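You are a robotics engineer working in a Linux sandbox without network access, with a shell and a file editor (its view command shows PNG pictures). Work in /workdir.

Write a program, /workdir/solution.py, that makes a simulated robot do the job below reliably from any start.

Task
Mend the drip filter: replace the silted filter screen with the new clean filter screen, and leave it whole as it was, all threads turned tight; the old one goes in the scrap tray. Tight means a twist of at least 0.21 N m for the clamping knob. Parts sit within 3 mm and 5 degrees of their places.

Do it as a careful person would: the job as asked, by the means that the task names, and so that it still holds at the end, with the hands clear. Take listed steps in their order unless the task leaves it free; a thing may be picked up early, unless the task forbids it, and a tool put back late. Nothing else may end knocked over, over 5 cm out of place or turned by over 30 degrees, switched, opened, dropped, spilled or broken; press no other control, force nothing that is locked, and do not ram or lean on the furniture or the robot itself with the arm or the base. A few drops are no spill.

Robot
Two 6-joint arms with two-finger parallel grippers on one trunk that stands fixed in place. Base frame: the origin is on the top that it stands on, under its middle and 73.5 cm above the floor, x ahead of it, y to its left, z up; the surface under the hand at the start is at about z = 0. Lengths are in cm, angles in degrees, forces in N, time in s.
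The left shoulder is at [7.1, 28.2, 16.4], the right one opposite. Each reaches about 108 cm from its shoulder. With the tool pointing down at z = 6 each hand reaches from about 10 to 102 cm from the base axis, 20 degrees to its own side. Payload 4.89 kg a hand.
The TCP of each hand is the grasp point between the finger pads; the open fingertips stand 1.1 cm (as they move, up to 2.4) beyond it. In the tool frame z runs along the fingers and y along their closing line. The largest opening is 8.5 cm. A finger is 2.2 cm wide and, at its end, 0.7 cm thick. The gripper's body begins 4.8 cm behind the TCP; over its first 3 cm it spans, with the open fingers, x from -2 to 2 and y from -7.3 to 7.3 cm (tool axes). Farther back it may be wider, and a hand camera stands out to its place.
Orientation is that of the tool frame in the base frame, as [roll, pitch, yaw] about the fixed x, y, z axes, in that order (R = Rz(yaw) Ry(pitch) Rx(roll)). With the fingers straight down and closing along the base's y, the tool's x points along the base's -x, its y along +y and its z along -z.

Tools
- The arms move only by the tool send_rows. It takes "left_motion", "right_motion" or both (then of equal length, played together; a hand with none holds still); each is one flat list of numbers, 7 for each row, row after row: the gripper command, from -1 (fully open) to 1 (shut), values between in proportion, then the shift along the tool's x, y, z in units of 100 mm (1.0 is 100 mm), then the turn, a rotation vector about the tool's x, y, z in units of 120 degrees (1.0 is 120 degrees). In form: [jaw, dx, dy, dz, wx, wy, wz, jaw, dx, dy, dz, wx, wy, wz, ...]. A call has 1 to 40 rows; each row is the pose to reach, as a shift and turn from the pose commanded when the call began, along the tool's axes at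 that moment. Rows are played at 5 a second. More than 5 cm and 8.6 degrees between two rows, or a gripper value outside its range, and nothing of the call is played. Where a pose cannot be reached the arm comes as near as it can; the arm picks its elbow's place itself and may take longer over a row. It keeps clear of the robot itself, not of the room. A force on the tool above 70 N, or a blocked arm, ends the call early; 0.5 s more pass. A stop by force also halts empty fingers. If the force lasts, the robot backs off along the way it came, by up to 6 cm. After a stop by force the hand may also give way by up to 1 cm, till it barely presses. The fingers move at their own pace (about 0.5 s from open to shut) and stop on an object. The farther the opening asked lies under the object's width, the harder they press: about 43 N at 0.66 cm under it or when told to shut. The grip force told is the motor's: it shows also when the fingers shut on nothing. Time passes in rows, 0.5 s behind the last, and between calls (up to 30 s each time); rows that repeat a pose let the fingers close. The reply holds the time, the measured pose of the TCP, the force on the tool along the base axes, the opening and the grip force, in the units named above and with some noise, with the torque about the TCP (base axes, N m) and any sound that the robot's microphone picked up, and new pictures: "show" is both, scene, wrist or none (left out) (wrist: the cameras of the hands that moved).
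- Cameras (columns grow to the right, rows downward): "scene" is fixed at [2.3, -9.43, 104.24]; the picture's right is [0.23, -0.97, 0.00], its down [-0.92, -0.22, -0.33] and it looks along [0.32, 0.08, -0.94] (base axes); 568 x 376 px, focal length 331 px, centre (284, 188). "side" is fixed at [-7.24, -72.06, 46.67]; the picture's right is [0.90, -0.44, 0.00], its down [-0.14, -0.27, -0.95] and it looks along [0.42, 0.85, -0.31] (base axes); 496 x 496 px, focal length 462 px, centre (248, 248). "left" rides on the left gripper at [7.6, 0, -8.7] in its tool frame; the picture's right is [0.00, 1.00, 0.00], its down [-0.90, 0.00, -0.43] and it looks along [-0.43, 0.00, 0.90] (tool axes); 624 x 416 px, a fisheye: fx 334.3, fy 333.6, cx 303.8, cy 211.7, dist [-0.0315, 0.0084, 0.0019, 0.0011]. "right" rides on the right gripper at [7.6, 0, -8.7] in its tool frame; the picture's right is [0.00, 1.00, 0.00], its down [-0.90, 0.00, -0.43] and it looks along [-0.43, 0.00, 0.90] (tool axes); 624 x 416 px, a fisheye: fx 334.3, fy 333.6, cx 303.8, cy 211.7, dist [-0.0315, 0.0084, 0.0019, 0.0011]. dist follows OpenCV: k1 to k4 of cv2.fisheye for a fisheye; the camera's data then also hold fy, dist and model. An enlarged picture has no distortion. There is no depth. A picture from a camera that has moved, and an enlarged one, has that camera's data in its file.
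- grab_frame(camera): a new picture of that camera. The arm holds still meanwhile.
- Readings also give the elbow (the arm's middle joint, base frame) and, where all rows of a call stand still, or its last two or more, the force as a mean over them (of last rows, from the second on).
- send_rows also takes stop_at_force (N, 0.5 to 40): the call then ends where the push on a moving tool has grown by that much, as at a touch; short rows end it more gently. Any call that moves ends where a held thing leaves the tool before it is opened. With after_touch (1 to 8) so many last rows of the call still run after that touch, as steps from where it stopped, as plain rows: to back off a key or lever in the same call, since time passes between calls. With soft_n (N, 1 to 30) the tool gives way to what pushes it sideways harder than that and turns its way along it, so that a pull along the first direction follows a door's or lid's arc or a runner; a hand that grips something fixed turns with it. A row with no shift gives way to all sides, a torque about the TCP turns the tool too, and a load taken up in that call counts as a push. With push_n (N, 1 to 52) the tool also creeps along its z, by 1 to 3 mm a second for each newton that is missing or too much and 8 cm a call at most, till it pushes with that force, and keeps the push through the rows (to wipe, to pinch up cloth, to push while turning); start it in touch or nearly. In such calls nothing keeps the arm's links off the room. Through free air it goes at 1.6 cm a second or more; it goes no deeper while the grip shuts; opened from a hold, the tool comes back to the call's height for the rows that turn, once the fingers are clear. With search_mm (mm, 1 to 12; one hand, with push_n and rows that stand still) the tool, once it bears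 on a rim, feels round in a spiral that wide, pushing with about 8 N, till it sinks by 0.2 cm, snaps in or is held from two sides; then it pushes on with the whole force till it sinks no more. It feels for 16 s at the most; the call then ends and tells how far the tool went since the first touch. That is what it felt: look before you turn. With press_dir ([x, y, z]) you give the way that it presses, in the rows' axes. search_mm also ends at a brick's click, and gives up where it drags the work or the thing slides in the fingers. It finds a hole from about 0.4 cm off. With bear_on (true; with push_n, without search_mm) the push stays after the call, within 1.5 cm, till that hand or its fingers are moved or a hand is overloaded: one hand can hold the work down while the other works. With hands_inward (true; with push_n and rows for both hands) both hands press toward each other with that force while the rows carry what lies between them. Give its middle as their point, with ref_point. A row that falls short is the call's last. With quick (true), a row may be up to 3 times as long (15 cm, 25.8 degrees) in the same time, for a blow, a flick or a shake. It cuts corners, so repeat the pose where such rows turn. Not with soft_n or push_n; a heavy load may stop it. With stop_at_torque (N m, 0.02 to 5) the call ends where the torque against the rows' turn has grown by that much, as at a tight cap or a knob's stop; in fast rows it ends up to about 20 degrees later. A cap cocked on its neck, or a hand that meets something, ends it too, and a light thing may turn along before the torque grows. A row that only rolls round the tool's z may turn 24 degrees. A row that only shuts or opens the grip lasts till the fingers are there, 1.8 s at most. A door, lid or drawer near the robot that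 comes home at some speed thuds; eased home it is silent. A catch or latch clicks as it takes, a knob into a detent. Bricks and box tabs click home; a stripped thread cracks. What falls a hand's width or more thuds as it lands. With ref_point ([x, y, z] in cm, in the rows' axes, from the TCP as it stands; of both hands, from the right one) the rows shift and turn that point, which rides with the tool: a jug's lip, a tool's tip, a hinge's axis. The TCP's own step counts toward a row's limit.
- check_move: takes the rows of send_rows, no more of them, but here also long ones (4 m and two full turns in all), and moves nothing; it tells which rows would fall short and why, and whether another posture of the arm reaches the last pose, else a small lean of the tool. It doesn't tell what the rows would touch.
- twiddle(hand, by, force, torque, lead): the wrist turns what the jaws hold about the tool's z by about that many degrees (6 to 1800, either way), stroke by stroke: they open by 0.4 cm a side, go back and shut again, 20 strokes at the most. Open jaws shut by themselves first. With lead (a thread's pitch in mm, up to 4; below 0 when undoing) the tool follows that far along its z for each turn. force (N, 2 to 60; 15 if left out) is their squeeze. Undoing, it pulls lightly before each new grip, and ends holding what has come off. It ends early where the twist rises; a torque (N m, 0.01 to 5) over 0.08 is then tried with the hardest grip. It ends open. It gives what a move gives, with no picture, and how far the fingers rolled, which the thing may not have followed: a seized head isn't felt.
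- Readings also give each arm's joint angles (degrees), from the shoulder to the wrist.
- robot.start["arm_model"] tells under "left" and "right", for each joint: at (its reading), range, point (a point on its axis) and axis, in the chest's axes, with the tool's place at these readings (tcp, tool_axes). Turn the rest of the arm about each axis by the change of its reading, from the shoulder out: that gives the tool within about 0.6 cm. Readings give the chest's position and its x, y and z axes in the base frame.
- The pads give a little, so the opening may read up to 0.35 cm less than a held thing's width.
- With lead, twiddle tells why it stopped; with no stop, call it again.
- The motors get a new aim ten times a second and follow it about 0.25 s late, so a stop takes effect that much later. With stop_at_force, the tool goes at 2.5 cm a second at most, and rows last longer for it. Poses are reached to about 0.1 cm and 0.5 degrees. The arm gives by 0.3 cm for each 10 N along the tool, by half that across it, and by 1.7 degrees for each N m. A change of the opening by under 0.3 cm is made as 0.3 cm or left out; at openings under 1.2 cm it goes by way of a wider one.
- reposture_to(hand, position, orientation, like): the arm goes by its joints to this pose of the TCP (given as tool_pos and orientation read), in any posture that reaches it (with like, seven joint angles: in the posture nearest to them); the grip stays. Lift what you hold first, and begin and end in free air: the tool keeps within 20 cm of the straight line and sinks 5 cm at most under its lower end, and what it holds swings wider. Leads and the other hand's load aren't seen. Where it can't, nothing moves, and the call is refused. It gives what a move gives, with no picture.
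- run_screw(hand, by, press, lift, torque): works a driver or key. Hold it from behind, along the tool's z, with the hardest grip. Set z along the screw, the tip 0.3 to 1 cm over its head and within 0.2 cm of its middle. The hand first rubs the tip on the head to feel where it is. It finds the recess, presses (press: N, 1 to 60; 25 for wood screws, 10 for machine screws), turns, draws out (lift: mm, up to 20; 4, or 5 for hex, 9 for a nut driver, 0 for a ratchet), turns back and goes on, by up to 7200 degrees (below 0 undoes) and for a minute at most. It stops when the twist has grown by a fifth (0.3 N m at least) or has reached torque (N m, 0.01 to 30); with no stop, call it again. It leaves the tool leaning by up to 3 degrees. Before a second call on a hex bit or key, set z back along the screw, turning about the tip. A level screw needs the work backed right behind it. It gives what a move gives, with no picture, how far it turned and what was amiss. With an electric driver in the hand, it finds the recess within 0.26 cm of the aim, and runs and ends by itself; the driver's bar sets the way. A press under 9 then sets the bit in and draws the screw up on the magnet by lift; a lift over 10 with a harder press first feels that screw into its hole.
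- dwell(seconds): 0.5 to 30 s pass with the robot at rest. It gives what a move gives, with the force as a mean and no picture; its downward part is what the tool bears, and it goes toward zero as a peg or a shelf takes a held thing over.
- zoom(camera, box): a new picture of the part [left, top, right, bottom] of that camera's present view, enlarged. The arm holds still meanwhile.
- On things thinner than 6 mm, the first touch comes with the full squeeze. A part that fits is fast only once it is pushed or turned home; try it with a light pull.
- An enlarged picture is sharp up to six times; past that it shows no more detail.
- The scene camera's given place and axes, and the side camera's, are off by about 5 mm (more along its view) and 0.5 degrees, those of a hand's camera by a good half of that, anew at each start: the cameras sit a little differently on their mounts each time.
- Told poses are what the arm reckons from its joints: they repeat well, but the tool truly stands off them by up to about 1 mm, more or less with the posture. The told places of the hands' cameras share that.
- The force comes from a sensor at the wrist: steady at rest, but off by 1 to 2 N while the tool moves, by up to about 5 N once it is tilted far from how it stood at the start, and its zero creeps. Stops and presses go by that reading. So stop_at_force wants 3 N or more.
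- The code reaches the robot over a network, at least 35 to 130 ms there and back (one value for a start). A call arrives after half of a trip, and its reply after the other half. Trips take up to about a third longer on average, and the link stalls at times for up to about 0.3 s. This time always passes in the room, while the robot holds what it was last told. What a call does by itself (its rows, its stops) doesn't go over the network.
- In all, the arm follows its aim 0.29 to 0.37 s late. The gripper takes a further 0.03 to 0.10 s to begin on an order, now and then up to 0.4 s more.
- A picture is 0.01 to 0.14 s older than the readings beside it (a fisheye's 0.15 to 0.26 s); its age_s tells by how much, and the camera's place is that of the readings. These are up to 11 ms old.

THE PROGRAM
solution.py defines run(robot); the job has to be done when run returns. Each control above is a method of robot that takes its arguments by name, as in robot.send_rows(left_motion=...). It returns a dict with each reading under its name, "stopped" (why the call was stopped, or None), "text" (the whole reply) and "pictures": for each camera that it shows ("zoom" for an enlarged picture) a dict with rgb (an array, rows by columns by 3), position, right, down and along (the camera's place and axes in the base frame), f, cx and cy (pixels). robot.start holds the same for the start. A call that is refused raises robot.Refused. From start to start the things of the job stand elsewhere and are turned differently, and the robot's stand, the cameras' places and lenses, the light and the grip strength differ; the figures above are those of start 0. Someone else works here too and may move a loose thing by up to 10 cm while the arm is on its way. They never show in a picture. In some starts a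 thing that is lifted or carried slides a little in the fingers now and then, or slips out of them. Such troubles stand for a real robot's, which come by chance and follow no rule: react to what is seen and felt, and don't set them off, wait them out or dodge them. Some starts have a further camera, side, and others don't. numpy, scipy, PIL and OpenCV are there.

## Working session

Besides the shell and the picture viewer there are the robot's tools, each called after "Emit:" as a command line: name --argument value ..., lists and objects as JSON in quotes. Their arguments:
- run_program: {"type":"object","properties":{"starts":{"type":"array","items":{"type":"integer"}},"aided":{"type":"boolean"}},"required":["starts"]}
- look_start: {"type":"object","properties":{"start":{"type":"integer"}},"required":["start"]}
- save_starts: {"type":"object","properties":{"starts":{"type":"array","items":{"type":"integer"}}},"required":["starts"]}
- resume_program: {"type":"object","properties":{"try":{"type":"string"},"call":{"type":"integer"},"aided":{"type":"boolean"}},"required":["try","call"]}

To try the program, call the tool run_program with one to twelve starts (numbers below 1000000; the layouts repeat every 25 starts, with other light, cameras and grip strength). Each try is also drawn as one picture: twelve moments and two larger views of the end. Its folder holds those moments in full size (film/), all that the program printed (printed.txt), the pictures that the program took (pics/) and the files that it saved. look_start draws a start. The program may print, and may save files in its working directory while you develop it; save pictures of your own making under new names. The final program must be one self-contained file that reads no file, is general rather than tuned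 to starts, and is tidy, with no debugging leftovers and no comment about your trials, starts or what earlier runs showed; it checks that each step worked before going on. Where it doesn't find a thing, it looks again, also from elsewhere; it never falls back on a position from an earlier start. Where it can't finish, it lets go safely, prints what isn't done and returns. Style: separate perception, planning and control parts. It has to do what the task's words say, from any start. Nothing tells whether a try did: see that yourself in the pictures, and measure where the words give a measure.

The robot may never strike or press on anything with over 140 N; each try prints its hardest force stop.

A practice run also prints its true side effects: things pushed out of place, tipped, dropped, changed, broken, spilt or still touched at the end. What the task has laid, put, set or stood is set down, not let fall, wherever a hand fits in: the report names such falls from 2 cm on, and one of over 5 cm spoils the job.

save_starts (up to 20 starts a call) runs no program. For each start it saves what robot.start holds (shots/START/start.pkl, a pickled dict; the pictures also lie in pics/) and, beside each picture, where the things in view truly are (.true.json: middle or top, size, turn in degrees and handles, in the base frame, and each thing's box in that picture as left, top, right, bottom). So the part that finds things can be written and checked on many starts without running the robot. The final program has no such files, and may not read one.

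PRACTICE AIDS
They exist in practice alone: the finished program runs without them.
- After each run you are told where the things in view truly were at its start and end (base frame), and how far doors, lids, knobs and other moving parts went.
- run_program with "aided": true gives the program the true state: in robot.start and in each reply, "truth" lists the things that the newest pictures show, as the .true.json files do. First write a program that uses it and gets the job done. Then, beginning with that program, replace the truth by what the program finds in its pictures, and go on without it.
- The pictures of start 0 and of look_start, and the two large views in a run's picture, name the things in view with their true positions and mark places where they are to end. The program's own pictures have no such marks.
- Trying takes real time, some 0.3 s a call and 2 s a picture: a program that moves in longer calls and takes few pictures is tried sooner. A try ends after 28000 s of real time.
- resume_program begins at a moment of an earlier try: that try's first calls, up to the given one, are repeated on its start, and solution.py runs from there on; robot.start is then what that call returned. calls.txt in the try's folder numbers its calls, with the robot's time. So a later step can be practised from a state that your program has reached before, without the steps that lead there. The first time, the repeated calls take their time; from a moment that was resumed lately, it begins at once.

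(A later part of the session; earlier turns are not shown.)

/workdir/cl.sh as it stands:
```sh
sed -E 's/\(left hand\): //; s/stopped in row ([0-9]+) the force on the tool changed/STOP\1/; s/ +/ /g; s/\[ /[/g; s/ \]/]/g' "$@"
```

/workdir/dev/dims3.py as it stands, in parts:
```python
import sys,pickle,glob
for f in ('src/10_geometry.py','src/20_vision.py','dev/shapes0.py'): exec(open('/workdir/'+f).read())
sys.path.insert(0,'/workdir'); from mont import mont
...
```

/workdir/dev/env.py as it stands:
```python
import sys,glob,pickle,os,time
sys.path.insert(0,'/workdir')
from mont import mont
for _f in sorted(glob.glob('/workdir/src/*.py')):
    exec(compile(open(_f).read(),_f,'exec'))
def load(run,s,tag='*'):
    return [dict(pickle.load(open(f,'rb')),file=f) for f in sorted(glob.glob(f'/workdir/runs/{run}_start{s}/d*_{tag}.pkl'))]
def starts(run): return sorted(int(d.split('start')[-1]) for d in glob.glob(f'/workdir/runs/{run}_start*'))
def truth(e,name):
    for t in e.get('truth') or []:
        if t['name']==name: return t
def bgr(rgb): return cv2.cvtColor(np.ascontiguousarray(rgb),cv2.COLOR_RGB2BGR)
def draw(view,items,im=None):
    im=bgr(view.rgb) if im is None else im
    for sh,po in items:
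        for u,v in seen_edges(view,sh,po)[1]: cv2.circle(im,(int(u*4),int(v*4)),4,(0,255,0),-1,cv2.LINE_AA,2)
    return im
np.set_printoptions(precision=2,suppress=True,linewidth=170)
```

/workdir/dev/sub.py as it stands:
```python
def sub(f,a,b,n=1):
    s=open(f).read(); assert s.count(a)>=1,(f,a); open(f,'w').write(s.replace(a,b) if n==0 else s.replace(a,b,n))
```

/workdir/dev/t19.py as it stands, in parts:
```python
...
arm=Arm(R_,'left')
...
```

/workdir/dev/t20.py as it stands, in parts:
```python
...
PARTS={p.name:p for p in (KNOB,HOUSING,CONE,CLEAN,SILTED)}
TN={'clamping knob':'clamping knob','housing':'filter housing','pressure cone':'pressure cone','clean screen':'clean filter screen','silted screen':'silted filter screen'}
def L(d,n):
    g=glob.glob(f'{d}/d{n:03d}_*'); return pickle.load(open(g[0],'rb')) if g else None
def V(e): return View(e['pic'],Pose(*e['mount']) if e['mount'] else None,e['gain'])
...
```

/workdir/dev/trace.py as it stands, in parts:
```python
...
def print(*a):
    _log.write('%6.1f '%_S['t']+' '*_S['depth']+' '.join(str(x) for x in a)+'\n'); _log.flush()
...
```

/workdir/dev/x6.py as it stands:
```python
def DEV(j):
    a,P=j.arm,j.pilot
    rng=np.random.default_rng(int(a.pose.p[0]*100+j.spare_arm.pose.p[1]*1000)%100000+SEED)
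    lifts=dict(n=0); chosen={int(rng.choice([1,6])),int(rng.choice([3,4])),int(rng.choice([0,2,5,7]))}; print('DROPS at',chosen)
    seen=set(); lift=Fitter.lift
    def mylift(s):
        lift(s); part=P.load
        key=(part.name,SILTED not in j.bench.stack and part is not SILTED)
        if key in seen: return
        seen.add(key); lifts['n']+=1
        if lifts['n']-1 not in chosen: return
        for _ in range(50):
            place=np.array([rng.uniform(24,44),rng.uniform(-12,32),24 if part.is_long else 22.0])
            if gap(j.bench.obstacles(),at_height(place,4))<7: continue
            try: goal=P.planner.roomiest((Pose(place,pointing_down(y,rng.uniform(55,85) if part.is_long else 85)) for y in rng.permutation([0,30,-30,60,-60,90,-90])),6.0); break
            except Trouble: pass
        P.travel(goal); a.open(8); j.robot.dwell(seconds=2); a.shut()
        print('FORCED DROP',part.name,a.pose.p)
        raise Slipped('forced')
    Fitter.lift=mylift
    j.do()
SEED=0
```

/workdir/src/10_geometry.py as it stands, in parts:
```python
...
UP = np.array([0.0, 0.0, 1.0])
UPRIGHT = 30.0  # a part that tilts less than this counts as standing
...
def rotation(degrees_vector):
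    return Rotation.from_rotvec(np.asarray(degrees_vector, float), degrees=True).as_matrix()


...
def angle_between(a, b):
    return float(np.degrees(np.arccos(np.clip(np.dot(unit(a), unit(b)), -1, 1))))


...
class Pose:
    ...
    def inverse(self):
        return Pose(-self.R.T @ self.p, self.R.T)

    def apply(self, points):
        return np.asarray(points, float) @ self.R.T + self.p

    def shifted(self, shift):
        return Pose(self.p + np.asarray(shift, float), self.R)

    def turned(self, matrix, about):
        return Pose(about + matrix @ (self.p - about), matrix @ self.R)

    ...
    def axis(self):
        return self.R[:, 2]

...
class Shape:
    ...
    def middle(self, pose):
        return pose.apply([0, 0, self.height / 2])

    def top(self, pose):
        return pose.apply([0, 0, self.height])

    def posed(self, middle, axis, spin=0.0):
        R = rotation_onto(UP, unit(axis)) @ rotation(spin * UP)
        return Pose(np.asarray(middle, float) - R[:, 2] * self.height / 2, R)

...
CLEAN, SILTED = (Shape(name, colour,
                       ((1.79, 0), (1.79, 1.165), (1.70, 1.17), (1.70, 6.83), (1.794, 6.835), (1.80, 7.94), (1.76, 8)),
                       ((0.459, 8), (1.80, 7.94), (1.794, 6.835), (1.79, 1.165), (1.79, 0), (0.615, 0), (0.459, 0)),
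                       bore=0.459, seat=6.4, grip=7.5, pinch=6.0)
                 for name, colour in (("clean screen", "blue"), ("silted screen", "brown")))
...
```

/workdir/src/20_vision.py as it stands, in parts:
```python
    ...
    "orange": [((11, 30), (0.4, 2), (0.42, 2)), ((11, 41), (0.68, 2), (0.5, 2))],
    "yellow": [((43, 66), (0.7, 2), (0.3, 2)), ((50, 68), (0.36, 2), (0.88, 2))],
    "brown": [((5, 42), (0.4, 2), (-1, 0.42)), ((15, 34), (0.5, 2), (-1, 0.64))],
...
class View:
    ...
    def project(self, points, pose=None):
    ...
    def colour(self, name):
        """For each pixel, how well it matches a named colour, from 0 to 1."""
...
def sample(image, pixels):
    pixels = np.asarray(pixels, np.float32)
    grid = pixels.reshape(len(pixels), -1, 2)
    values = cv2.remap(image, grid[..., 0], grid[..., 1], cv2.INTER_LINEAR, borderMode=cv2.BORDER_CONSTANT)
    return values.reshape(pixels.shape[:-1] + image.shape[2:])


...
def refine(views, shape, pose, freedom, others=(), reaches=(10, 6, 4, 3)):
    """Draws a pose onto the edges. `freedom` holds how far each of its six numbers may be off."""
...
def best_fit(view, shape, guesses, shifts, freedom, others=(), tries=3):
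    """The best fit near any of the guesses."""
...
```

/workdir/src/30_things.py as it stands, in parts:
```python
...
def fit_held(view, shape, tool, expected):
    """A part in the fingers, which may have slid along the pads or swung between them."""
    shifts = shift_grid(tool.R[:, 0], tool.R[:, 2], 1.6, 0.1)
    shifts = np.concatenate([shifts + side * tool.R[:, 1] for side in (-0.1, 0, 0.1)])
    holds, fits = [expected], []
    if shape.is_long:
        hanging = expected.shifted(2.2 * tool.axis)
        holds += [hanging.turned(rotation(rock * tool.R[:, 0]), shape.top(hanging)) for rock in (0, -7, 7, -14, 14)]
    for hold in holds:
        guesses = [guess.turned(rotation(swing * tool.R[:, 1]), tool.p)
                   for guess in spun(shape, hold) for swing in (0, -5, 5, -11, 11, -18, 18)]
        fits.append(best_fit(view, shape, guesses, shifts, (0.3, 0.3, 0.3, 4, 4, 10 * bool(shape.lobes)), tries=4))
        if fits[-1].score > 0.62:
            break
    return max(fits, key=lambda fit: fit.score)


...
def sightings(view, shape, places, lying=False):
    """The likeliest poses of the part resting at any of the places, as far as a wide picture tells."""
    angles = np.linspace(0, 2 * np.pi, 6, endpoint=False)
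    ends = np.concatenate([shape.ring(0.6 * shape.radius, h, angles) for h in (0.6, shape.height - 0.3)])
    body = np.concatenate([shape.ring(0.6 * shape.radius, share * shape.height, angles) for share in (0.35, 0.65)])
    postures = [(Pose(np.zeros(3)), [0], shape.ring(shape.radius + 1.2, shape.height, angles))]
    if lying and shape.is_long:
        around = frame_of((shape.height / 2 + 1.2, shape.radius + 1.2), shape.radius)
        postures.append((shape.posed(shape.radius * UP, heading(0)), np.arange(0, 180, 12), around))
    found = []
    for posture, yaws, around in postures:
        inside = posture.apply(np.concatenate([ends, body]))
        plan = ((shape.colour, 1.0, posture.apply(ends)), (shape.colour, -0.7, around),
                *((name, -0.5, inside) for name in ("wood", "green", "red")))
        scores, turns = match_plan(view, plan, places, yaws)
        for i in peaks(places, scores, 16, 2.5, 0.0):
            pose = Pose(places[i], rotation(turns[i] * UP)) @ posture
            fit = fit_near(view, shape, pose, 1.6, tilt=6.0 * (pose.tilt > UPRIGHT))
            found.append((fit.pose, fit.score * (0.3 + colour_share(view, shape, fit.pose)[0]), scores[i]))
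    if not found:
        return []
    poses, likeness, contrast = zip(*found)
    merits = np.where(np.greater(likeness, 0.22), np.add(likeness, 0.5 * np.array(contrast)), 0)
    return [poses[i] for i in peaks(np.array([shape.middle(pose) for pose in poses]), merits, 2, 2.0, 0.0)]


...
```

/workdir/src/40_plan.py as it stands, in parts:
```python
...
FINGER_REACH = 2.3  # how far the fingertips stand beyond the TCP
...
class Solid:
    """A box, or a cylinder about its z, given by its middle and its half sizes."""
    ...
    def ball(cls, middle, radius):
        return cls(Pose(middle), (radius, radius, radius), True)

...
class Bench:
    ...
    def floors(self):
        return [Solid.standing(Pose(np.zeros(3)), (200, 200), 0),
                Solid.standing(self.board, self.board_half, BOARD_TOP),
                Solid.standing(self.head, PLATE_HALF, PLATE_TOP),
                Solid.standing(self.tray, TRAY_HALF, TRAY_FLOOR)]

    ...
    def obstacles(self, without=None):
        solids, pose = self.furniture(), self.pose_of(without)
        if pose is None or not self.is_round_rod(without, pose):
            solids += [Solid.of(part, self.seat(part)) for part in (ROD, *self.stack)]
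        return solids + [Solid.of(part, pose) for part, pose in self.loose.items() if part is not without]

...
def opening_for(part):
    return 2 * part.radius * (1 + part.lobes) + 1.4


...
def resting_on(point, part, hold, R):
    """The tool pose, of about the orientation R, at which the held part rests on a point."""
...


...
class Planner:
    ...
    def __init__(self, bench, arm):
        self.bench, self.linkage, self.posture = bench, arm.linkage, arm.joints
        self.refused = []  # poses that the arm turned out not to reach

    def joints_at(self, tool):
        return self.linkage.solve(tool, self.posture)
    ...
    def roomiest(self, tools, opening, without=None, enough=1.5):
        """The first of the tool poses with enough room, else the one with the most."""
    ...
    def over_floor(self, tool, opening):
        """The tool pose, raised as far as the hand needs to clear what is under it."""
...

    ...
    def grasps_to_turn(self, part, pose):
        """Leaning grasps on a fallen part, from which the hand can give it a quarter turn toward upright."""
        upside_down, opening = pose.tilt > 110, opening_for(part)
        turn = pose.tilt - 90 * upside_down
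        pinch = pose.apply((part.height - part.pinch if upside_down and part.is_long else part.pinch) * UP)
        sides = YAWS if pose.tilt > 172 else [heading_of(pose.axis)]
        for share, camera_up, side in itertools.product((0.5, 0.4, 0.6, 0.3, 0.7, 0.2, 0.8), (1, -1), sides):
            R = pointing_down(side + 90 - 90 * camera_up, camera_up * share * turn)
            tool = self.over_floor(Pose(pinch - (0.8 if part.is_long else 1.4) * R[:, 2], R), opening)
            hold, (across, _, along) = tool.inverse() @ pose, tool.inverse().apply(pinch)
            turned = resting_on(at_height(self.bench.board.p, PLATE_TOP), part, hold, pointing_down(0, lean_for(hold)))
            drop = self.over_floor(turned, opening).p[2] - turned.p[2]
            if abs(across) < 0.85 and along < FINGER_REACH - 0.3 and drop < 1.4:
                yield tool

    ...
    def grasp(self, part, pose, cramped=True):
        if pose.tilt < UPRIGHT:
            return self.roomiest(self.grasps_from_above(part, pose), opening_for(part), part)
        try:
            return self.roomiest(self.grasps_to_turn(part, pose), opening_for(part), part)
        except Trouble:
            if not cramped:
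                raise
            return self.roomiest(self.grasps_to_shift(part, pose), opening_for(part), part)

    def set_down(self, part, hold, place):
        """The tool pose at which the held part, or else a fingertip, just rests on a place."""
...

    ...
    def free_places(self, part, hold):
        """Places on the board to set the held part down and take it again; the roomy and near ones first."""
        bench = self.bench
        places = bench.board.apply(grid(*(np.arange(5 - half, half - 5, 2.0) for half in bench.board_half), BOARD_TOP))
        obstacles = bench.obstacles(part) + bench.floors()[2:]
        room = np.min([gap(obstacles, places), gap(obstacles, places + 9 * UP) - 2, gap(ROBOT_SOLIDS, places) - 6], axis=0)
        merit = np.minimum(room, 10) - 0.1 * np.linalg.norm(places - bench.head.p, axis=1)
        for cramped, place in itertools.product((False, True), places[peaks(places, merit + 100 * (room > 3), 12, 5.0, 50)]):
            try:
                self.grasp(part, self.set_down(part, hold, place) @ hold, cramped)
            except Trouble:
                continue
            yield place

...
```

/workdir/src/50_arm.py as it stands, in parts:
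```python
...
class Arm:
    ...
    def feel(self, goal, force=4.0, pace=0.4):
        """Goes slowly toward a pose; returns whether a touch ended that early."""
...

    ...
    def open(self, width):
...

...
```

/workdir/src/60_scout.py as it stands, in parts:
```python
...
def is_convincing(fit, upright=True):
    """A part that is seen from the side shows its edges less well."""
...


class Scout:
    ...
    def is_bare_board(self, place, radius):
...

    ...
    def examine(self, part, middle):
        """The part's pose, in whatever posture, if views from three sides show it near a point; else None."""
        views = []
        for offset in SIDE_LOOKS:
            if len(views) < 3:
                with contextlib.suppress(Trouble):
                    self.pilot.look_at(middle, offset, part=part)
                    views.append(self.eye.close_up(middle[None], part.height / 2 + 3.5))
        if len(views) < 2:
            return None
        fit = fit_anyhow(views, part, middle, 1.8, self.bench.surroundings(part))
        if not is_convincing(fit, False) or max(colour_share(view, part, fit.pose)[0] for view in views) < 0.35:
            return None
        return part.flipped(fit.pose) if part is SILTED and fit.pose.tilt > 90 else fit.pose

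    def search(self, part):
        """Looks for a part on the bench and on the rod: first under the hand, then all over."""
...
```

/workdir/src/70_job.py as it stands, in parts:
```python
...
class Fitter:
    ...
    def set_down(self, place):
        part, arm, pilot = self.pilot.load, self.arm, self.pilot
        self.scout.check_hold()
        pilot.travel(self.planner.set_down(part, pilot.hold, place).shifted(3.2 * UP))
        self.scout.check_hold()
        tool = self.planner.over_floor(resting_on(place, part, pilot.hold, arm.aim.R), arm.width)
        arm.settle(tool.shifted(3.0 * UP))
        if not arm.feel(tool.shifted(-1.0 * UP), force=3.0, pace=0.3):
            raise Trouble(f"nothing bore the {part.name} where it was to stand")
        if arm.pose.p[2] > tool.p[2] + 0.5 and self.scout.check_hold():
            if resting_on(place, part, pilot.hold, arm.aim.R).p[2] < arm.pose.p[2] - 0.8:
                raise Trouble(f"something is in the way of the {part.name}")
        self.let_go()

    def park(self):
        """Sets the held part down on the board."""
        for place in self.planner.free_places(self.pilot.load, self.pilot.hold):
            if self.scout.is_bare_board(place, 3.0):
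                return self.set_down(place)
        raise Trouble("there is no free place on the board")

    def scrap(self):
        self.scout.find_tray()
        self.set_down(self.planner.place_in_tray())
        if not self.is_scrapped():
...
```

View /workdir/v/a.png

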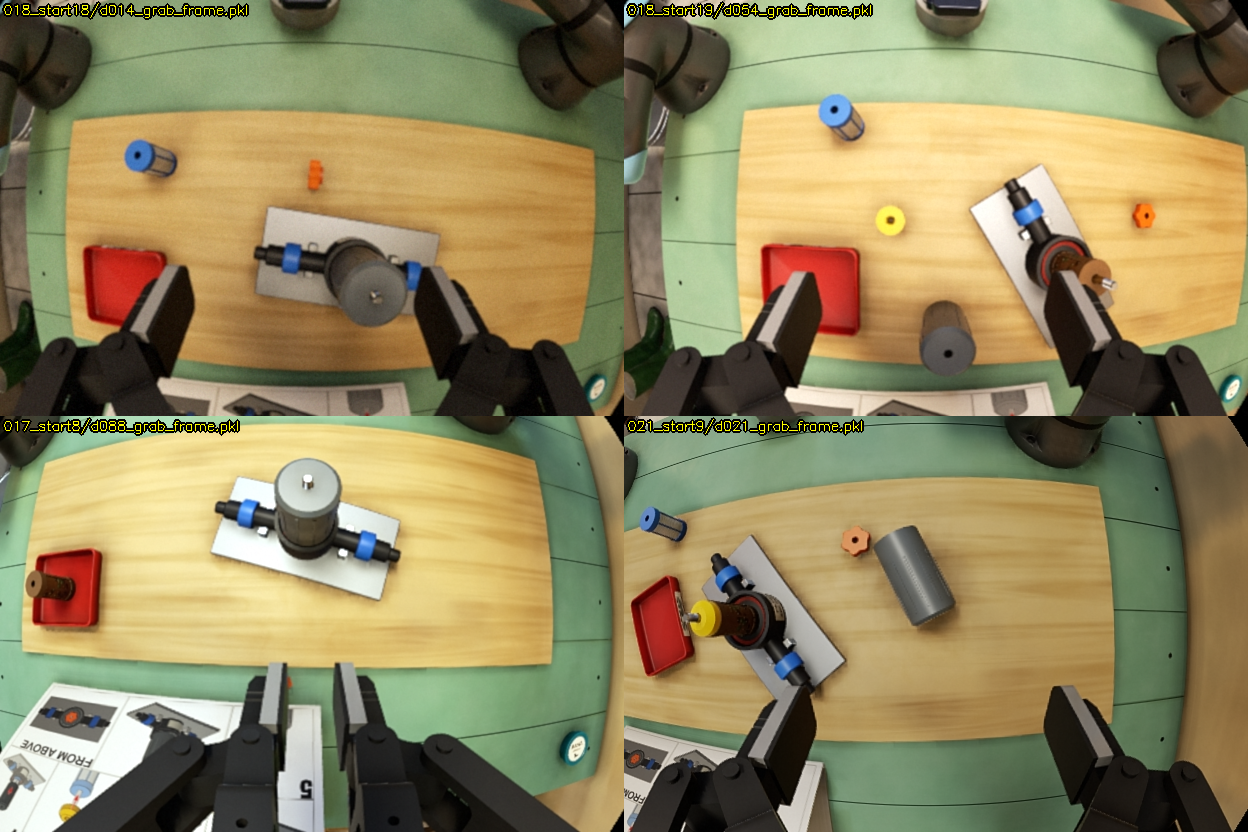

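```bash
cd /workdir; python3 - <<'E'
exec(open('dev/t20.py').read().split("if __name__")[0])
for n in (54,55,56):
    e=L('runs/018_start19',n); v=V(e); t=truth(e,'pressure cone'); px=v.project(np.array(t['centre'])+[[1.1,0,.8],[-1.1,0,.8],[0,1.1,.8],[3,0,-.8]])
    c=sample(v.smooth,px); print(e['gain'],c.round(), cv2.cvtColor((c*v.gain/255).astype(np.float32)[None],cv2.COLOR_RGB2HSV)[0].round(2).tolist(), sample(v.colour('yellow'),px),sample(v.colour('wood'),px))
E
grep -n "#5[4-9]\|#6[0-3]" runs/018_start19/log.txt | ./cl.sh | cut -c1-200
```

```text
[0.85 0.87 0.93] [[254. 245.  86.]
 [254. 248.  98.]
 [254. 246.  99.]
 [237. 200. 131.]] [[58.709999084472656, 0.6299999952316284, 0.8500000238418579], [59.95000076293945, 0.5799999833106995, 0.8500000238418579], [58.900001525878906, 0.5799999833106995, 0.8500000238418579], [39.33000183105469, 0.4000000059604645, 0.7900000214576721]] [0.2  0.2  0.21 0.  ] [1. 1. 1. 1.]
[0.85 0.87 0.93] [[255. 243.  97.]
 [255. 243.  98.]
 [254. 243. 102.]
 [243. 212. 147.]] [[57.59000015258789, 0.5799999833106995, 0.8500000238418579], [57.68000030517578, 0.5799999833106995, 0.8500000238418579], [57.349998474121094, 0.5600000023841858, 0.8500000238418579], [41.18000030517578, 0.3400000035762787, 0.8100000023841858]] [0.22 0.21 0.21 0.  ] [1. 1. 1. 1.]
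[0.85 0.87 0.93] [[254. 254. 118.]
 [255. 255. 133.]
 [255. 254. 137.]
 [244. 208. 138.]] [[62.380001068115234, 0.5, 0.8700000047683716], [62.869998931884766, 0.4399999976158142, 0.8700000047683716], [62.72999954223633, 0.41999998688697815, 0.8700000047683716], [39.720001220703125, 0.3799999952316284, 0.8199999928474426]] [0.38 0.41 0.39 0.  ] [1. 1. 1. 1.]
98: 395.9 sightings #54 pressure cone true [30.4, -7.7, 1.7]
99: 399.3 sightings #55 pressure cone true [30.4, -7.7, 1.7]
100: 402.9 sightings #56 pressure cone true [30.4, -7.7, 1.7]
101: 409.9 sightings #57 pressure cone [30.4 -8. 1.7] true [30.4, -7.7, 1.7]
102: 422.0 fit_anyhow #60 pressure cone 0.89 ev 270 col 1.00 [30.48 -7.63 1.71] tilt 179.8 hd 62 err [0.08 0.07 0.01] true tilt 180
103: 431.8 fit_near #61 pressure cone 0.98 [30.44 -7.68 1.69] tilt 179.9 err [0.04 0.02 -0.01] true tilt 180
104: 435.8 fit_near #62 pressure cone 0.99 [30.43 -7.67 1.67] tilt 179.9 err [0.03 0.03 -0.03] true tilt 180
106: 443.1 fit_held #63 pressure cone 0.93 moved [0.02 0.01 0.02] swing 0.5 tilt 179.4 err [-0.05 0.03 0.01] true tilt 180
```

```bash
cd /workdir; python3 - <<'E'
exec(open('dev/sub.py').read())
sub('src/20_vision.py',"((50, 68), (0.36, 2), (0.88, 2))","((51, 68), (0.36, 2), (0.72, 2))")
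sub('src/30_things.py',"    if lying and shape.is_long:\n","    if lying:\n")
E
time python3 dev/t20.py
cat > dev/t21.py <<'E'
exec(open('/workdir/dev/t20.py').read().split("def cases")[0])
def cases(runs):
    out=[]
    for run in runs:
      for d in sorted(glob.glob(f'/workdir/runs/{run}_start*')):
        k={}
        for l in open(d+'/log.txt'):
            m=re.search(r'fit_held #(\d+) ([a-z ]+?) \d.*true tilt (\d+)',l)
            if not m: continue
            e=L(d,int(m[1])); tool=Pose(*e['tool']); t=truth(e,TN[m[2]]); sh=PARTS[m[2]]
            a=np.radians(np.arange(-180,180,0.25)); ax=np.stack([np.sin(a),0*a,-np.cos(a)],1)
            mid=tool.inverse().apply(t['centre'])
            tilts=np.degrees(np.arccos(np.clip((ax@tool.R.T)[:,2],-1,1)))
            tt=t['tilt']
            ok=np.abs(tilts-tt)<0.6
            if not ok.any(): continue
            # axis that passes nearest the pads
            miss=np.linalg.norm(np.cross(ax,mid-[0,0,1.0]),axis=1)+100*~ok
            i=miss.argmin(); axis=ax[i]
            if sh is SILTED and axis@mid>0: axis=-axis
            side=angle_between(axis,-UP)
            if side<25 or not sh.is_long: continue
            k[m[2]]=k.get(m[2],0)+1
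            if k[m[2]]<=5: out.append((d,int(m[1]),m[2],sh.posed(t['centre'],tool.R@axis),side))
    return out
def one(c):
    d,n,name,true,side=c; sh=PARTS[name]; e=L(d,n); v=V(e); tool=Pose(*e['tool'])
    rng=np.random.default_rng(n); out=''; bad=False
    for shift,swing in ((0.05,0.5),(0.7,7)):
        ex=true.shifted(tool.R@(rng.normal(size=3)*[shift,0.03,shift])).turned(rotation(tool.R[:,1]*rng.normal()*swing),tool.p)
        f=fit_held(v,sh,tool,ex); err=np.linalg.norm(sh.middle(f.pose)-sh.middle(true)); a=angle_between(f.pose.axis,true.axis)
        out+=' | off %.1f sc %.2f err %.2f %.1f'%(np.linalg.norm(sh.middle(ex)-sh.middle(true)),f.score,err,a); bad|=err>0.4 or a>5
    g=refine([v],sh,true,(0.3,0.3,0.3,4,4,0))
    return '%s %s #%d %s side %.0f true %.2f'%('BAD' if bad else '   ',d[-11:],n,name,side,g.score)+out
if __name__=='__main__':
    R=Pool(2).map(one,cases(['017','018','021']))
    for r in R:
        if r[:3]!='   ': print(r)
    print(len(R))
E
time python3 dev/t21.py
```

```text
BAD /017_start8 #88 clamping knob tilt 90 [52.5, 9.4, 1.6] rank 1 err [-15.25 -37.49   1.01] [[38.0, -30.0, 2.0], [37.0, -28.0, 3.0]] 3.1s
two /017_start8 #93 clamping knob tilt 90 [52.5, 9.4, 1.6] rank 1 err [ 0.56 -0.16 -0.8 ] [[39.0, -27.0, 2.0], [53.0, 9.0, 1.0]] 3.4s
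60 mean time 2.5200000000000005
BAD 018_start16 #70 clean screen side 144 true 0.61 | off 0.1 sc 0.58 err 0.82 8.3 | off 1.0 sc 0.58 err 0.80 8.3
BAD 018_start18 #52 housing side 125 true 0.55 | off 0.0 sc 0.68 err 0.44 1.4 | off 0.3 sc 0.68 err 0.44 1.4
BAD 018_start18 #90 clean screen side 116 true 0.22 | off 0.1 sc 0.51 err 0.56 21.9 | off 1.2 sc 0.54 err 0.35 24.7
BAD 018_start19 #30 housing side 134 true 0.65 | off 0.1 sc 0.80 err 0.46 1.4 | off 0.9 sc 0.80 err 0.46 1.3
BAD /021_start1 #77 clean screen side 108 true 0.53 | off 0.2 sc 0.54 err 0.62 11.2 | off 0.8 sc 0.53 err 0.28 4.1
BAD /021_start1 #83 clean screen side 72 true 0.82 | off 0.1 sc 0.79 err 0.35 0.5 | off 0.9 sc 0.72 err 0.65 2.5
BAD 021_start19 #102 clean screen side 90 true 0.54 | off 0.1 sc 0.55 err 0.51 1.1 | off 0.4 sc 0.54 err 0.51 1.1
BAD 021_start19 #103 clean screen side 92 true 0.55 | off 0.1 sc 0.61 err 0.46 0.3 | off 0.9 sc 0.61 err 0.46 0.2
BAD /021_start9 #62 silted screen side 90 true 0.49 | off 0.1 sc 0.51 err 0.41 0.9 | off 1.1 sc 0.51 err 0.40 0.9
BAD /021_start9 #65 silted screen side 91 true 0.46 | off 0.1 sc 0.53 err 0.18 1.8 | off 0.4 sc 0.48 err 0.46 0.5
89
real	1m34.542s
user	3m3.381s
sys	0m1.350s

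real	1m55.861s
user	3m28.960s
sys	0m12.004s
```

```bash
cd /workdir; python3 - <<'E'
exec(open('dev/sub.py').read())
sub('src/30_things.py','''    holds, fits = [expected], []
    if shape.is_long:
''','''    freedom = (0.3, 0.3, 0.3, 4, 4, 10 * bool(shape.lobes))
    holds, fits = [expected], [refine([view], shape, expected, freedom, reaches=(6, 4, 3))]
    if shape.is_long and angle_between(expected.axis, -tool.axis) < UPRIGHT:
''')
sub('src/30_things.py','''        fits.append(best_fit(view, shape, guesses, shifts, (0.3, 0.3, 0.3, 4, 4, 10 * bool(shape.lobes)), tries=4))
        if fits[-1].score > 0.62:
            break
    return max(fits, key=lambda fit: fit.score)
''','''        fits.append(best_fit(view, shape, guesses, shifts, freedom, tries=4))
        if fits[-1].score > 0.62:
            break

    def merit(fit):
        moved = max(np.linalg.norm(fit.pose.p - expected.p), np.linalg.norm(shape.top(fit.pose) - shape.top(expected)))
        return fit.score - 0.06 * min(moved, 1.5)

    return max(fits, key=merit)
''')
E
time python3 dev/t21.py; grep -l fit_held dev/t*.py
```

```text
BAD 018_start16 #70 clean screen side 144 true 0.61 | off 0.1 sc 0.61 err 0.08 0.5 | off 1.0 sc 0.57 err 0.81 8.3
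BAD 018_start18 #52 housing side 125 true 0.55 | off 0.0 sc 0.68 err 0.44 1.4 | off 0.3 sc 0.68 err 0.44 1.4
BAD 018_start18 #90 clean screen side 116 true 0.22 | off 0.1 sc 0.50 err 0.75 22.2 | off 1.2 sc 0.54 err 0.35 24.7
BAD 018_start19 #30 housing side 134 true 0.65 | off 0.1 sc 0.80 err 0.46 1.4 | off 0.9 sc 0.80 err 0.46 1.3
BAD /021_start1 #83 clean screen side 72 true 0.82 | off 0.1 sc 0.79 err 0.35 0.5 | off 0.9 sc 0.72 err 0.65 2.5
BAD 021_start19 #102 clean screen side 90 true 0.54 | off 0.1 sc 0.54 err 0.51 1.1 | off 0.4 sc 0.54 err 0.51 1.1
BAD 021_start19 #103 clean screen side 92 true 0.55 | off 0.1 sc 0.61 err 0.46 0.3 | off 0.9 sc 0.61 err 0.46 0.2
BAD /021_start9 #62 silted screen side 90 true 0.49 | off 0.1 sc 0.52 err 0.28 0.3 | off 1.1 sc 0.50 err 0.40 0.9
BAD /021_start9 #65 silted screen side 91 true 0.46 | off 0.1 sc 0.53 err 0.18 1.8 | off 0.4 sc 0.48 err 0.44 0.4
89
dev/t14.py
dev/t2.py
dev/t21.py
dev/t5.py
dev/trace.py
real	0m47.911s
user	1m24.481s
sys	0m4.492s
```

```bash
cd /workdir; cat dev/t14.py; python3 dev/t14.py | tail -20
```

```text
exec(open('/workdir/dev/env.py').read())
E=load('015',22)
hold=Pose(np.array([0,0,8.2]),np.diag([-1.,1,-1]))
e0=E[0]
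for n in (20,21,22,34,42):
    e=E[n-1]; t=truth(e,'filter housing'); T=Pose(*e['tool'])
    v=View(e['pic'],Pose(*e['mount']),e['gain'])
    t0=time.time(); f=fit_held(v,HOUSING,T,T@hold)
    print(n,'%.2f'%f.score,f.pose.tilt,t['tilt'],HOUSING.middle(f.pose)-t['centre'],time.time()-t0)
20 0.83 12.375660518693829 12 [ 0.02  0.09 -0.07] 1.1271276473999023
21 0.82 11.879323828576911 12 [ 0.01  0.07 -0.09] 1.044938564300537
22 0.84 11.700585459716432 12 [ 0.01  0.1  -0.1 ] 1.072396993637085
34 0.83 11.815804947292872 12 [-0.04  0.02 -0.09] 1.0751087665557861
42 0.82 12.679921631975338 13 [-0.03  0.1  -0.06] 1.0894250869750977
```

```bash
cd /workdir; python3 - <<'E'
exec(open('dev/sub.py').read())
f='src/40_plan.py'
sub(f,"(0.5, 0.4, 0.6, 0.3, 0.7, 0.2, 0.8)","(0.5, 0.4, 0.6, 0.3, 0.7)")
sub(f,"along < FINGER_REACH - 0.3 and drop < 1.4:","along < FINGER_REACH - 0.3 and drop < (0.2 if part.is_long else 1.4):")
sub(f,"return self.roomiest(self.grasps_to_turn(part, pose), opening_for(part), part)","return self.roomiest(self.grasps_to_turn(part, pose), opening_for(part), part, enough=0.6)")
sub(f,"""        self.refused = []  # poses that the arm turned out not to reach
""","""        self.refused = []  # poses that the arm turned out not to reach
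        self.shunned = []  # places where a part could not be set down
""")
sub(f,"obstacles = bench.obstacles(part) + bench.floors()[2:]","obstacles = bench.obstacles(part) + bench.floors()[2:] + [Solid.ball(place, 2.0) for place in self.shunned]")
f='src/70_job.py'
sub(f,"""        if not arm.feel(tool.shifted(-1.0 * UP), force=3.0, pace=0.3):
""","""        lowest = self.planner.over_floor(tool.shifted(-2.0 * UP), arm.width)
        if not arm.feel(lowest.shifted(-1.2 * UP), force=3.0, pace=0.3):
""")
sub(f,"""            if resting_on(place, part, pilot.hold, arm.aim.R).p[2] < arm.pose.p[2] - 0.8:
""","""            tool = self.planner.over_floor(resting_on(place, part, pilot.hold, arm.aim.R), arm.width)
            if arm.pose.p[2] > tool.p[2] + 0.8:
""")
sub(f,"""            if self.scout.is_bare_board(place, 3.0):
                return self.set_down(place)
""","""            try:
                if self.scout.is_bare_board(place, 3.0):
                    return self.set_down(place)
            except Trouble:
                self.planner.shunned.append(place)
                raise
""")
f='src/60_scout.py'
sub(f,"if not is_convincing(fit, False) or max(","if fit.score < 0.5 or max(")
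E
python3 dev/t19.py; ./build.sh src/*.py dev/trace.py dev/x6.py
```

```text
clampi lean 45 pinch [-0.   1.4] -> 45 tilt 0 drop 0.74 at [27. 25.] 0s
clampi lean 45 pinch [0.  1.4] -> 45 tilt 0 drop 0.74 at [27. 25.] 0s
clampi lean 45 pinch [-0.45  1.85] -> 45 tilt 90 drop -0.00 at [27. 25.] | lean 45 pinch [-0.   1.4] -> 45 tilt 0 drop 0.74 at [27. 25.] 0s
clampi lean 45 pinch [-0.45  1.85] -> 45 tilt 90 drop -0.00 at [27. 25.] | lean 45 pinch [-0.   1.4] -> 45 tilt 0 drop 0.74 at [27. 25.] 0s
pressu lean 45 pinch [-0.   1.4] -> 45 tilt 0 drop 0.99 at [27. 25.] 0s
pressu lean 45 pinch [-0.   1.4] -> 45 tilt 0 drop 0.99 at [27. 25.] 0s
pressu lean 45 pinch [-0.28  1.68] -> 45 tilt 90 drop 0.00 at [27. 25.] | lean 45 pinch [-0.   1.4] -> 45 tilt 0 drop 0.99 at [27. 25.] 0s
pressu lean 45 pinch [-0.28  1.68] -> 45 tilt 90 drop 0.00 at [27. 25.] | lean 45 pinch [-0.   1.4] -> 45 tilt 0 drop 0.99 at [27. 25.] 0s
clean  lean 45 pinch [-0.08  0.88] -> 45 tilt 0 drop 0.00 at [27. 25.] 0s
clean  lean 45 pinch [-0.08  0.88] -> 45 tilt 0 drop 0.00 at [27. 25.] 0s
clean  lean 45 pinch [-2.83  3.63] -> 45 tilt 90 drop 0.11 at [27. 25.] | lean 45 pinch [-0.08  0.88] -> 45 tilt 0 drop 0.00 at [27. 25.] 0s
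clean  lean 45 pinch [-2.83  3.63] -> 45 tilt 90 drop 0.11 at [27. 25.] | lean 45 pinch [-0.08  0.88] -> 45 tilt 0 drop 0.00 at [27. 25.] 0s
housin lean 45 pinch [0.  0.8] -> 45 tilt 0 drop 0.00 at [27. 25.] 0s
housin lean 45 pinch [-0.   0.8] -> 45 tilt 0 drop 0.00 at [27. 25.] 0s
housin lean 45 pinch [-3.46  4.26] -> 45 tilt 90 drop 0.00 at [27. 25.] | lean 45 pinch [0.  0.8] -> 45 tilt 0 drop 0.00 at [27. 25.] 0s
housin lean 45 pinch [-3.46  4.26] -> 45 tilt 90 drop 0.00 at [27. 25.] | lean 45 pinch [0.  0.8] -> 45 tilt 0 drop 0.00 at [27. 25.] 0s
1890 /workdir/solution.py
```

Emit:
run_program --starts '[15,21,1,5,12,2,4,7,10,13]' --aided true

```text
start 15: the program ran to its end; ended at 1041 s after 674 calls; force stops 0; side effects: none; picture: runs/022_start15/film.png
truly, at the start (base frame, cm): filter head middle [30.9, 22.2, 9.4], turned -97.0 degrees; clean filter screen middle [25.2, -8.7, 4.9], turned -47.0 degrees; filter housing middle [30.9, 22.2, 11.6], turned -97.0 degrees; clamping knob middle [30.9, 22.2, 17.5], turned -97.0 degrees; filter scrap top [37.5, -6.2, 1.3], turned 97.0 degrees; drip filter leaflet middle [63.7, -4.9, 13.3], turned -89.0 degrees; scrap tray middle [37.5, -6.2, 2.2], turned 97.0 degrees; basil seed tin lid middle [66.0, 59.2, 1.8], turned 95.0 degrees
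truly, at the end (base frame, cm): filter head middle [30.9, 22.2, 9.4], turned -97.0 degrees; clean filter screen middle [31.0, 22.2, 10.4], turned 60.0 degrees; filter housing middle [31.0, 22.2, 11.5], turned -130.0 degrees; clamping knob middle [30.9, 22.2, 17.5], turned -79.0 degrees; silted filter screen middle [37.3, -6.2, 5.3], turned -96.0 degrees; filter scrap top [37.5, -6.2, 1.3], turned 97.0 degrees; filter parts board middle [34.0, 14.0, 0.5], turned -89.0 degrees

start 21: the program ran to its end; ended at 947 s after 624 calls; force stops 0; side effects: none; picture: runs/022_start21/film.png
truly, at the start (base frame, cm): filter head middle [34.6, 20.0, 9.4], turned -53.0 degrees; clean filter screen middle [19.1, 3.5, 4.9], turned 115.0 degrees; filter housing middle [34.6, 20.0, 11.6], turned -53.0 degrees; clamping knob middle [34.6, 20.0, 17.5], turned -53.0 degrees; filter scrap top [40.1, -19.5, 1.3], turned -92.0 degrees; basil seed tin lid middle [66.0, 59.2, 1.8], turned 95.0 degrees; filter parts board middle [34.1, 11.7, 0.5], turned -92.0 degrees; drip filter leaflet middle [64.3, -6.8, 13.3], turned -90.0 degrees; basil seed tin middle [66.0, 59.2, 1.0], turned 95.0 degrees; scrap tray middle [40.1, -19.5, 2.2], turned -92.0 degrees
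truly, at the end (base frame, cm): filter head middle [34.6, 20.0, 9.4], turned -53.0 degrees; clean filter screen middle [34.7, 20.0, 10.4], turned 116.0 degrees; filter housing middle [34.7, 20.0, 11.5], turned -76.0 degrees; clamping knob middle [34.6, 20.0, 17.5], turned -69.0 degrees; silted filter screen middle [40.0, -19.6, 5.3], turned 30.0 degrees; filter scrap top [40.1, -19.6, 1.3], turned -92.0 degrees; filter parts board middle [34.1, 11.7, 0.5], turned -92.0 degrees

start 1: the program ran to its end; ended at 1753 s after 1229 calls; force stops 0; side effects: filter bowl on the floor; picture: runs/022_start1/film.png
truly, at the start (base frame, cm): filter head middle [36.9, 17.5, 9.4], turned -116.0 degrees; clean filter screen middle [22.7, -3.9, 4.9], turned -148.0 degrees; filter housing middle [36.9, 17.5, 11.6], turned -116.0 degrees; clamping knob middle [36.9, 17.5, 17.5], turned -116.0 degrees; filter scrap top [43.0, -19.8, 1.3], turned -86.0 degrees; drip filter leaflet middle [64.3, -6.8, 13.3], turned -90.0 degrees; basil seed tin lid middle [66.0, 59.2, 1.8], turned 96.0 degrees; basil seed tin middle [66.0, 59.2, 1.0], turned 96.0 degrees; scrap tray middle [43.0, -19.8, 2.2], turned -86.0 degrees; filter parts board middle [33.9, 10.6, 0.5], turned -86.0 degrees
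truly, at the end (base frame, cm): filter head middle [36.9, 17.5, 9.4], turned -116.0 degrees; clean filter screen middle [36.9, 17.4, 10.4], turned 45.0 degrees; pressure cone middle [36.9, 17.4, 15.2], turned -143.0 degrees; filter housing middle [79.6, 43.5, -70.7], turned 62.0 degrees; clamping knob middle [21.0, 20.0, 1.7], turned -105.0 degrees; silted filter screen middle [43.0, -19.9, 5.3], turned -117.0 degrees; filter scrap top [43.0, -19.9, 1.3], turned -86.0 degrees; filter parts board middle [33.9, 10.6, 0.5], turned -86.0 degrees

start 5: the program ran to its end; ended at 3021 s after 1559 calls; force stops 0; side effects: filter knob on the floor; picture: runs/022_start5/film.png
truly, at the start (base frame, cm): filter head middle [34.2, 12.0, 9.4], turned -64.0 degrees; clean filter screen middle [18.9, -15.8, 4.9], turned -33.0 degrees; filter housing middle [34.2, 12.0, 11.6], turned -64.0 degrees; clamping knob middle [34.2, 12.0, 17.5], turned -64.0 degrees; filter scrap top [42.2, -22.3, 1.3], turned -89.0 degrees; drip filter leaflet middle [64.9, -7.7, 13.3], turned -90.0 degrees; scrap tray middle [42.2, -22.3, 2.2], turned -89.0 degrees
truly, at the end (base frame, cm): filter head middle [34.2, 12.0, 9.4], turned -64.0 degrees; clean filter screen middle [34.2, 12.0, 10.4], turned -33.0 degrees; filter housing middle [34.1, 12.0, 11.6], turned -45.0 degrees; clamping knob middle [-27.5, -13.2, -72.7], turned 165.0 degrees; silted filter screen middle [42.1, -22.5, 5.3], turned 105.0 degrees; filter scrap top [42.2, -22.3, 1.3], turned -89.0 degrees; filter parts board middle [34.6, 8.5, 0.5], turned -89.0 degrees

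start 12: the program ran to its end; ended at 982 s after 631 calls; force stops 0; side effects: none; picture: runs/022_start12/film.png
truly, at the start (base frame, cm): filter head middle [33.0, 11.6, 9.4], turned -76.0 degrees; clean filter screen middle [19.0, -7.0, 4.9], turned -29.0 degrees; filter housing middle [33.0, 11.6, 11.6], turned -76.0 degrees; clamping knob middle [33.0, 11.6, 17.5], turned -76.0 degrees; filter scrap top [37.4, -25.5, 1.3], turned -95.0 degrees; drip filter leaflet middle [64.3, -6.8, 13.3], turned -90.0 degrees; scrap tray middle [37.4, -25.5, 2.2], turned -95.0 degrees; basil seed tin lid middle [66.0, 59.2, 1.8], turned 95.0 degrees; basil seed tin middle [66.0, 59.2, 1.0], turned 95.0 degrees
truly, at the end (base frame, cm): filter head middle [33.0, 11.6, 9.4], turned -76.0 degrees; clean filter screen middle [33.1, 11.6, 10.4], turned -37.0 degrees; filter housing middle [33.0, 11.6, 11.5], turned -118.0 degrees; clamping knob middle [33.0, 11.6, 17.5], turned -81.0 degrees; silted filter screen middle [37.2, -25.5, 5.3], turned 166.0 degrees; filter scrap top [37.4, -25.5, 1.3], turned -95.0 degrees

start 2: the program ran to its end; ended at 211 s after 128 calls; force stops 0; side effects: none; picture: runs/022_start2/film.png
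truly, at the start (base frame, cm): filter head middle [28.3, 11.9, 9.4], turned -57.0 degrees; clean filter screen middle [28.7, -15.2, 4.9], turned -167.0 degrees; filter housing middle [28.3, 11.9, 11.6], turned -57.0 degrees; clamping knob middle [28.3, 11.9, 17.5], turned -57.0 degrees; filter scrap top [40.1, -21.2, 1.3], turned -90.0 degrees; drip filter leaflet middle [63.0, -1.9, 13.3], turned -92.0 degrees; scrap tray middle [40.1, -21.2, 2.2], turned -90.0 degrees
truly, at the end (base frame, cm): filter head middle [28.3, 11.9, 9.4], turned -57.0 degrees; clean filter screen middle [28.7, -15.2, 4.9], turned -167.0 degrees; filter housing middle [28.3, 11.9, 11.6], turned -57.0 degrees; clamping knob middle [51.8, -7.8, 1.7], turned 172.0 degrees; filter scrap top [40.1, -21.2, 1.3], turned -90.0 degrees; filter parts board middle [32.8, 9.7, 0.5], turned -90.0 degrees

start 4: the program ran to its end; ended at 1162 s after 765 calls; force stops 0; side effects: none; picture: runs/022_start4/film.png
truly, at the start (base frame, cm): filter head middle [36.3, 17.2, 9.4], turned -104.0 degrees; clean filter screen middle [30.0, -2.9, 4.9], turned 134.0 degrees; filter housing middle [36.3, 17.2, 11.6], turned -104.0 degrees; clamping knob middle [36.3, 17.2, 17.5], turned -104.0 degrees; filter scrap top [18.9, -3.0, 1.3], turned 2.0 degrees; drip filter leaflet middle [63.1, -7.3, 13.3], turned -90.0 degrees; filter parts board middle [32.7, 13.8, 0.5], turned -89.0 degrees
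truly, at the end (base frame, cm): filter head middle [36.3, 17.2, 9.4], turned -104.0 degrees; clean filter screen middle [36.3, 17.3, 10.4], turned 134.0 degrees; filter housing middle [36.3, 17.2, 11.5], turned 143.0 degrees; clamping knob middle [36.3, 17.2, 17.5], turned -119.0 degrees; silted filter screen middle [18.9, -3.1, 5.3], turned 90.0 degrees; filter scrap top [18.9, -3.0, 1.3], turned 2.0 degrees; filter parts board middle [32.7, 13.8, 0.5], turned -89.0 degrees

start 7: the program ran to its end; ended at 455 s after 298 calls; force stops 0; side effects: filter screen is still touched; picture: runs/022_start7/film.png
truly, at the start (base frame, cm): filter head middle [31.8, 8.4, 9.4], turned -124.0 degrees; clean filter screen middle [18.9, -13.4, 4.9], turned -45.0 degrees; filter housing middle [31.8, 8.4, 11.6], turned -124.0 degrees; clamping knob middle [31.8, 8.4, 17.5], turned -124.0 degrees; filter scrap top [35.2, -15.1, 1.3], turned -99.0 degrees; drip filter leaflet middle [62.8, -6.5, 13.3], turned -90.0 degrees; scrap tray middle [35.2, -15.1, 2.2], turned -99.0 degrees; filter parts board middle [33.2, 4.7, 0.5], turned -89.0 degrees
truly, at the end (base frame, cm): filter head middle [31.8, 8.4, 9.4], turned -124.0 degrees; clean filter screen middle [18.8, -13.4, 25.8], turned -45.0 degrees; pressure cone middle [43.2, -0.1, 1.7], turned -164.0 degrees; filter housing middle [36.5, 29.8, 6.1], turned -124.0 degrees; clamping knob middle [20.8, 19.4, 1.7], turned 123.0 degrees; silted filter screen middle [34.8, -15.4, 5.3], turned -124.0 degrees; filter scrap top [34.9, -15.4, 1.3], turned -97.0 degrees; scrap tray middle [34.9, -15.4, 2.2], turned -97.0 degrees; filter parts board middle [33.2, 4.7, 0.5], turned -89.0 degrees

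start 10: the program ran to its end; ended at 1137 s after 702 calls; force stops 0; side effects: none; picture: runs/022_start10/film.png
truly, at the start (base frame, cm): filter head middle [34.8, 6.7, 9.4], turned -63.0 degrees; clean filter screen middle [18.9, -9.1, 4.9], turned -1.0 degrees; filter housing middle [34.8, 6.7, 11.6], turned -63.0 degrees; clamping knob middle [34.8, 6.7, 17.5], turned -63.0 degrees; filter scrap top [36.8, -25.7, 1.3], turned -91.0 degrees; drip filter leaflet middle [60.0, -16.6, 13.3], turned -92.0 degrees
truly, at the end (base frame, cm): filter head middle [34.8, 6.7, 9.4], turned -63.0 degrees; clean filter screen middle [34.8, 6.7, 10.4], turned -1.0 degrees; filter housing middle [34.8, 6.7, 11.5], turned -106.0 degrees; clamping knob middle [34.8, 6.7, 17.5], turned -156.0 degrees; silted filter screen middle [36.7, -26.3, 5.3], turned 165.0 degrees; filter scrap top [36.9, -26.1, 1.3], turned -91.0 degrees

start 13: the program ran to its end; ended at 1027 s after 678 calls; force stops 1, the hardest at 70 N; side effects: none; picture: runs/022_start13/film.png
truly, at the start (base frame, cm): filter head middle [38.4, 8.5, 9.4], turned -149.0 degrees; clean filter screen middle [21.1, -6.6, 4.9], turned 153.0 degrees; filter housing middle [38.4, 8.5, 11.6], turned -149.0 degrees; clamping knob middle [38.4, 8.5, 17.5], turned -149.0 degrees; filter scrap top [41.9, -27.4, 1.3], turned -91.0 degrees; drip filter leaflet middle [64.6, -9.3, 13.3], turned -89.0 degrees; scrap tray middle [41.9, -27.4, 2.2], turned -91.0 degrees; basil seed tin lid middle [66.0, 54.2, 1.8], turned 95.0 degrees; basil seed tin middle [66.0, 54.2, 1.0], turned 95.0 degrees
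truly, at the end (base frame, cm): filter head middle [38.4, 8.4, 9.4], turned -149.0 degrees; clean filter screen middle [38.5, 8.3, 10.4], turned 151.0 degrees; filter housing middle [38.5, 8.4, 11.6], turned -110.0 degrees; clamping knob middle [26.1, 26.2, 1.7], turned -136.0 degrees; silted filter screen middle [36.7, 24.7, 4.9], turned 135.0 degrees; filter scrap top [16.9, 23.6, 1.1], turned 86.0 degrees; scrap tray middle [16.8, 23.6, 1.9], turned 86.0 degrees
```

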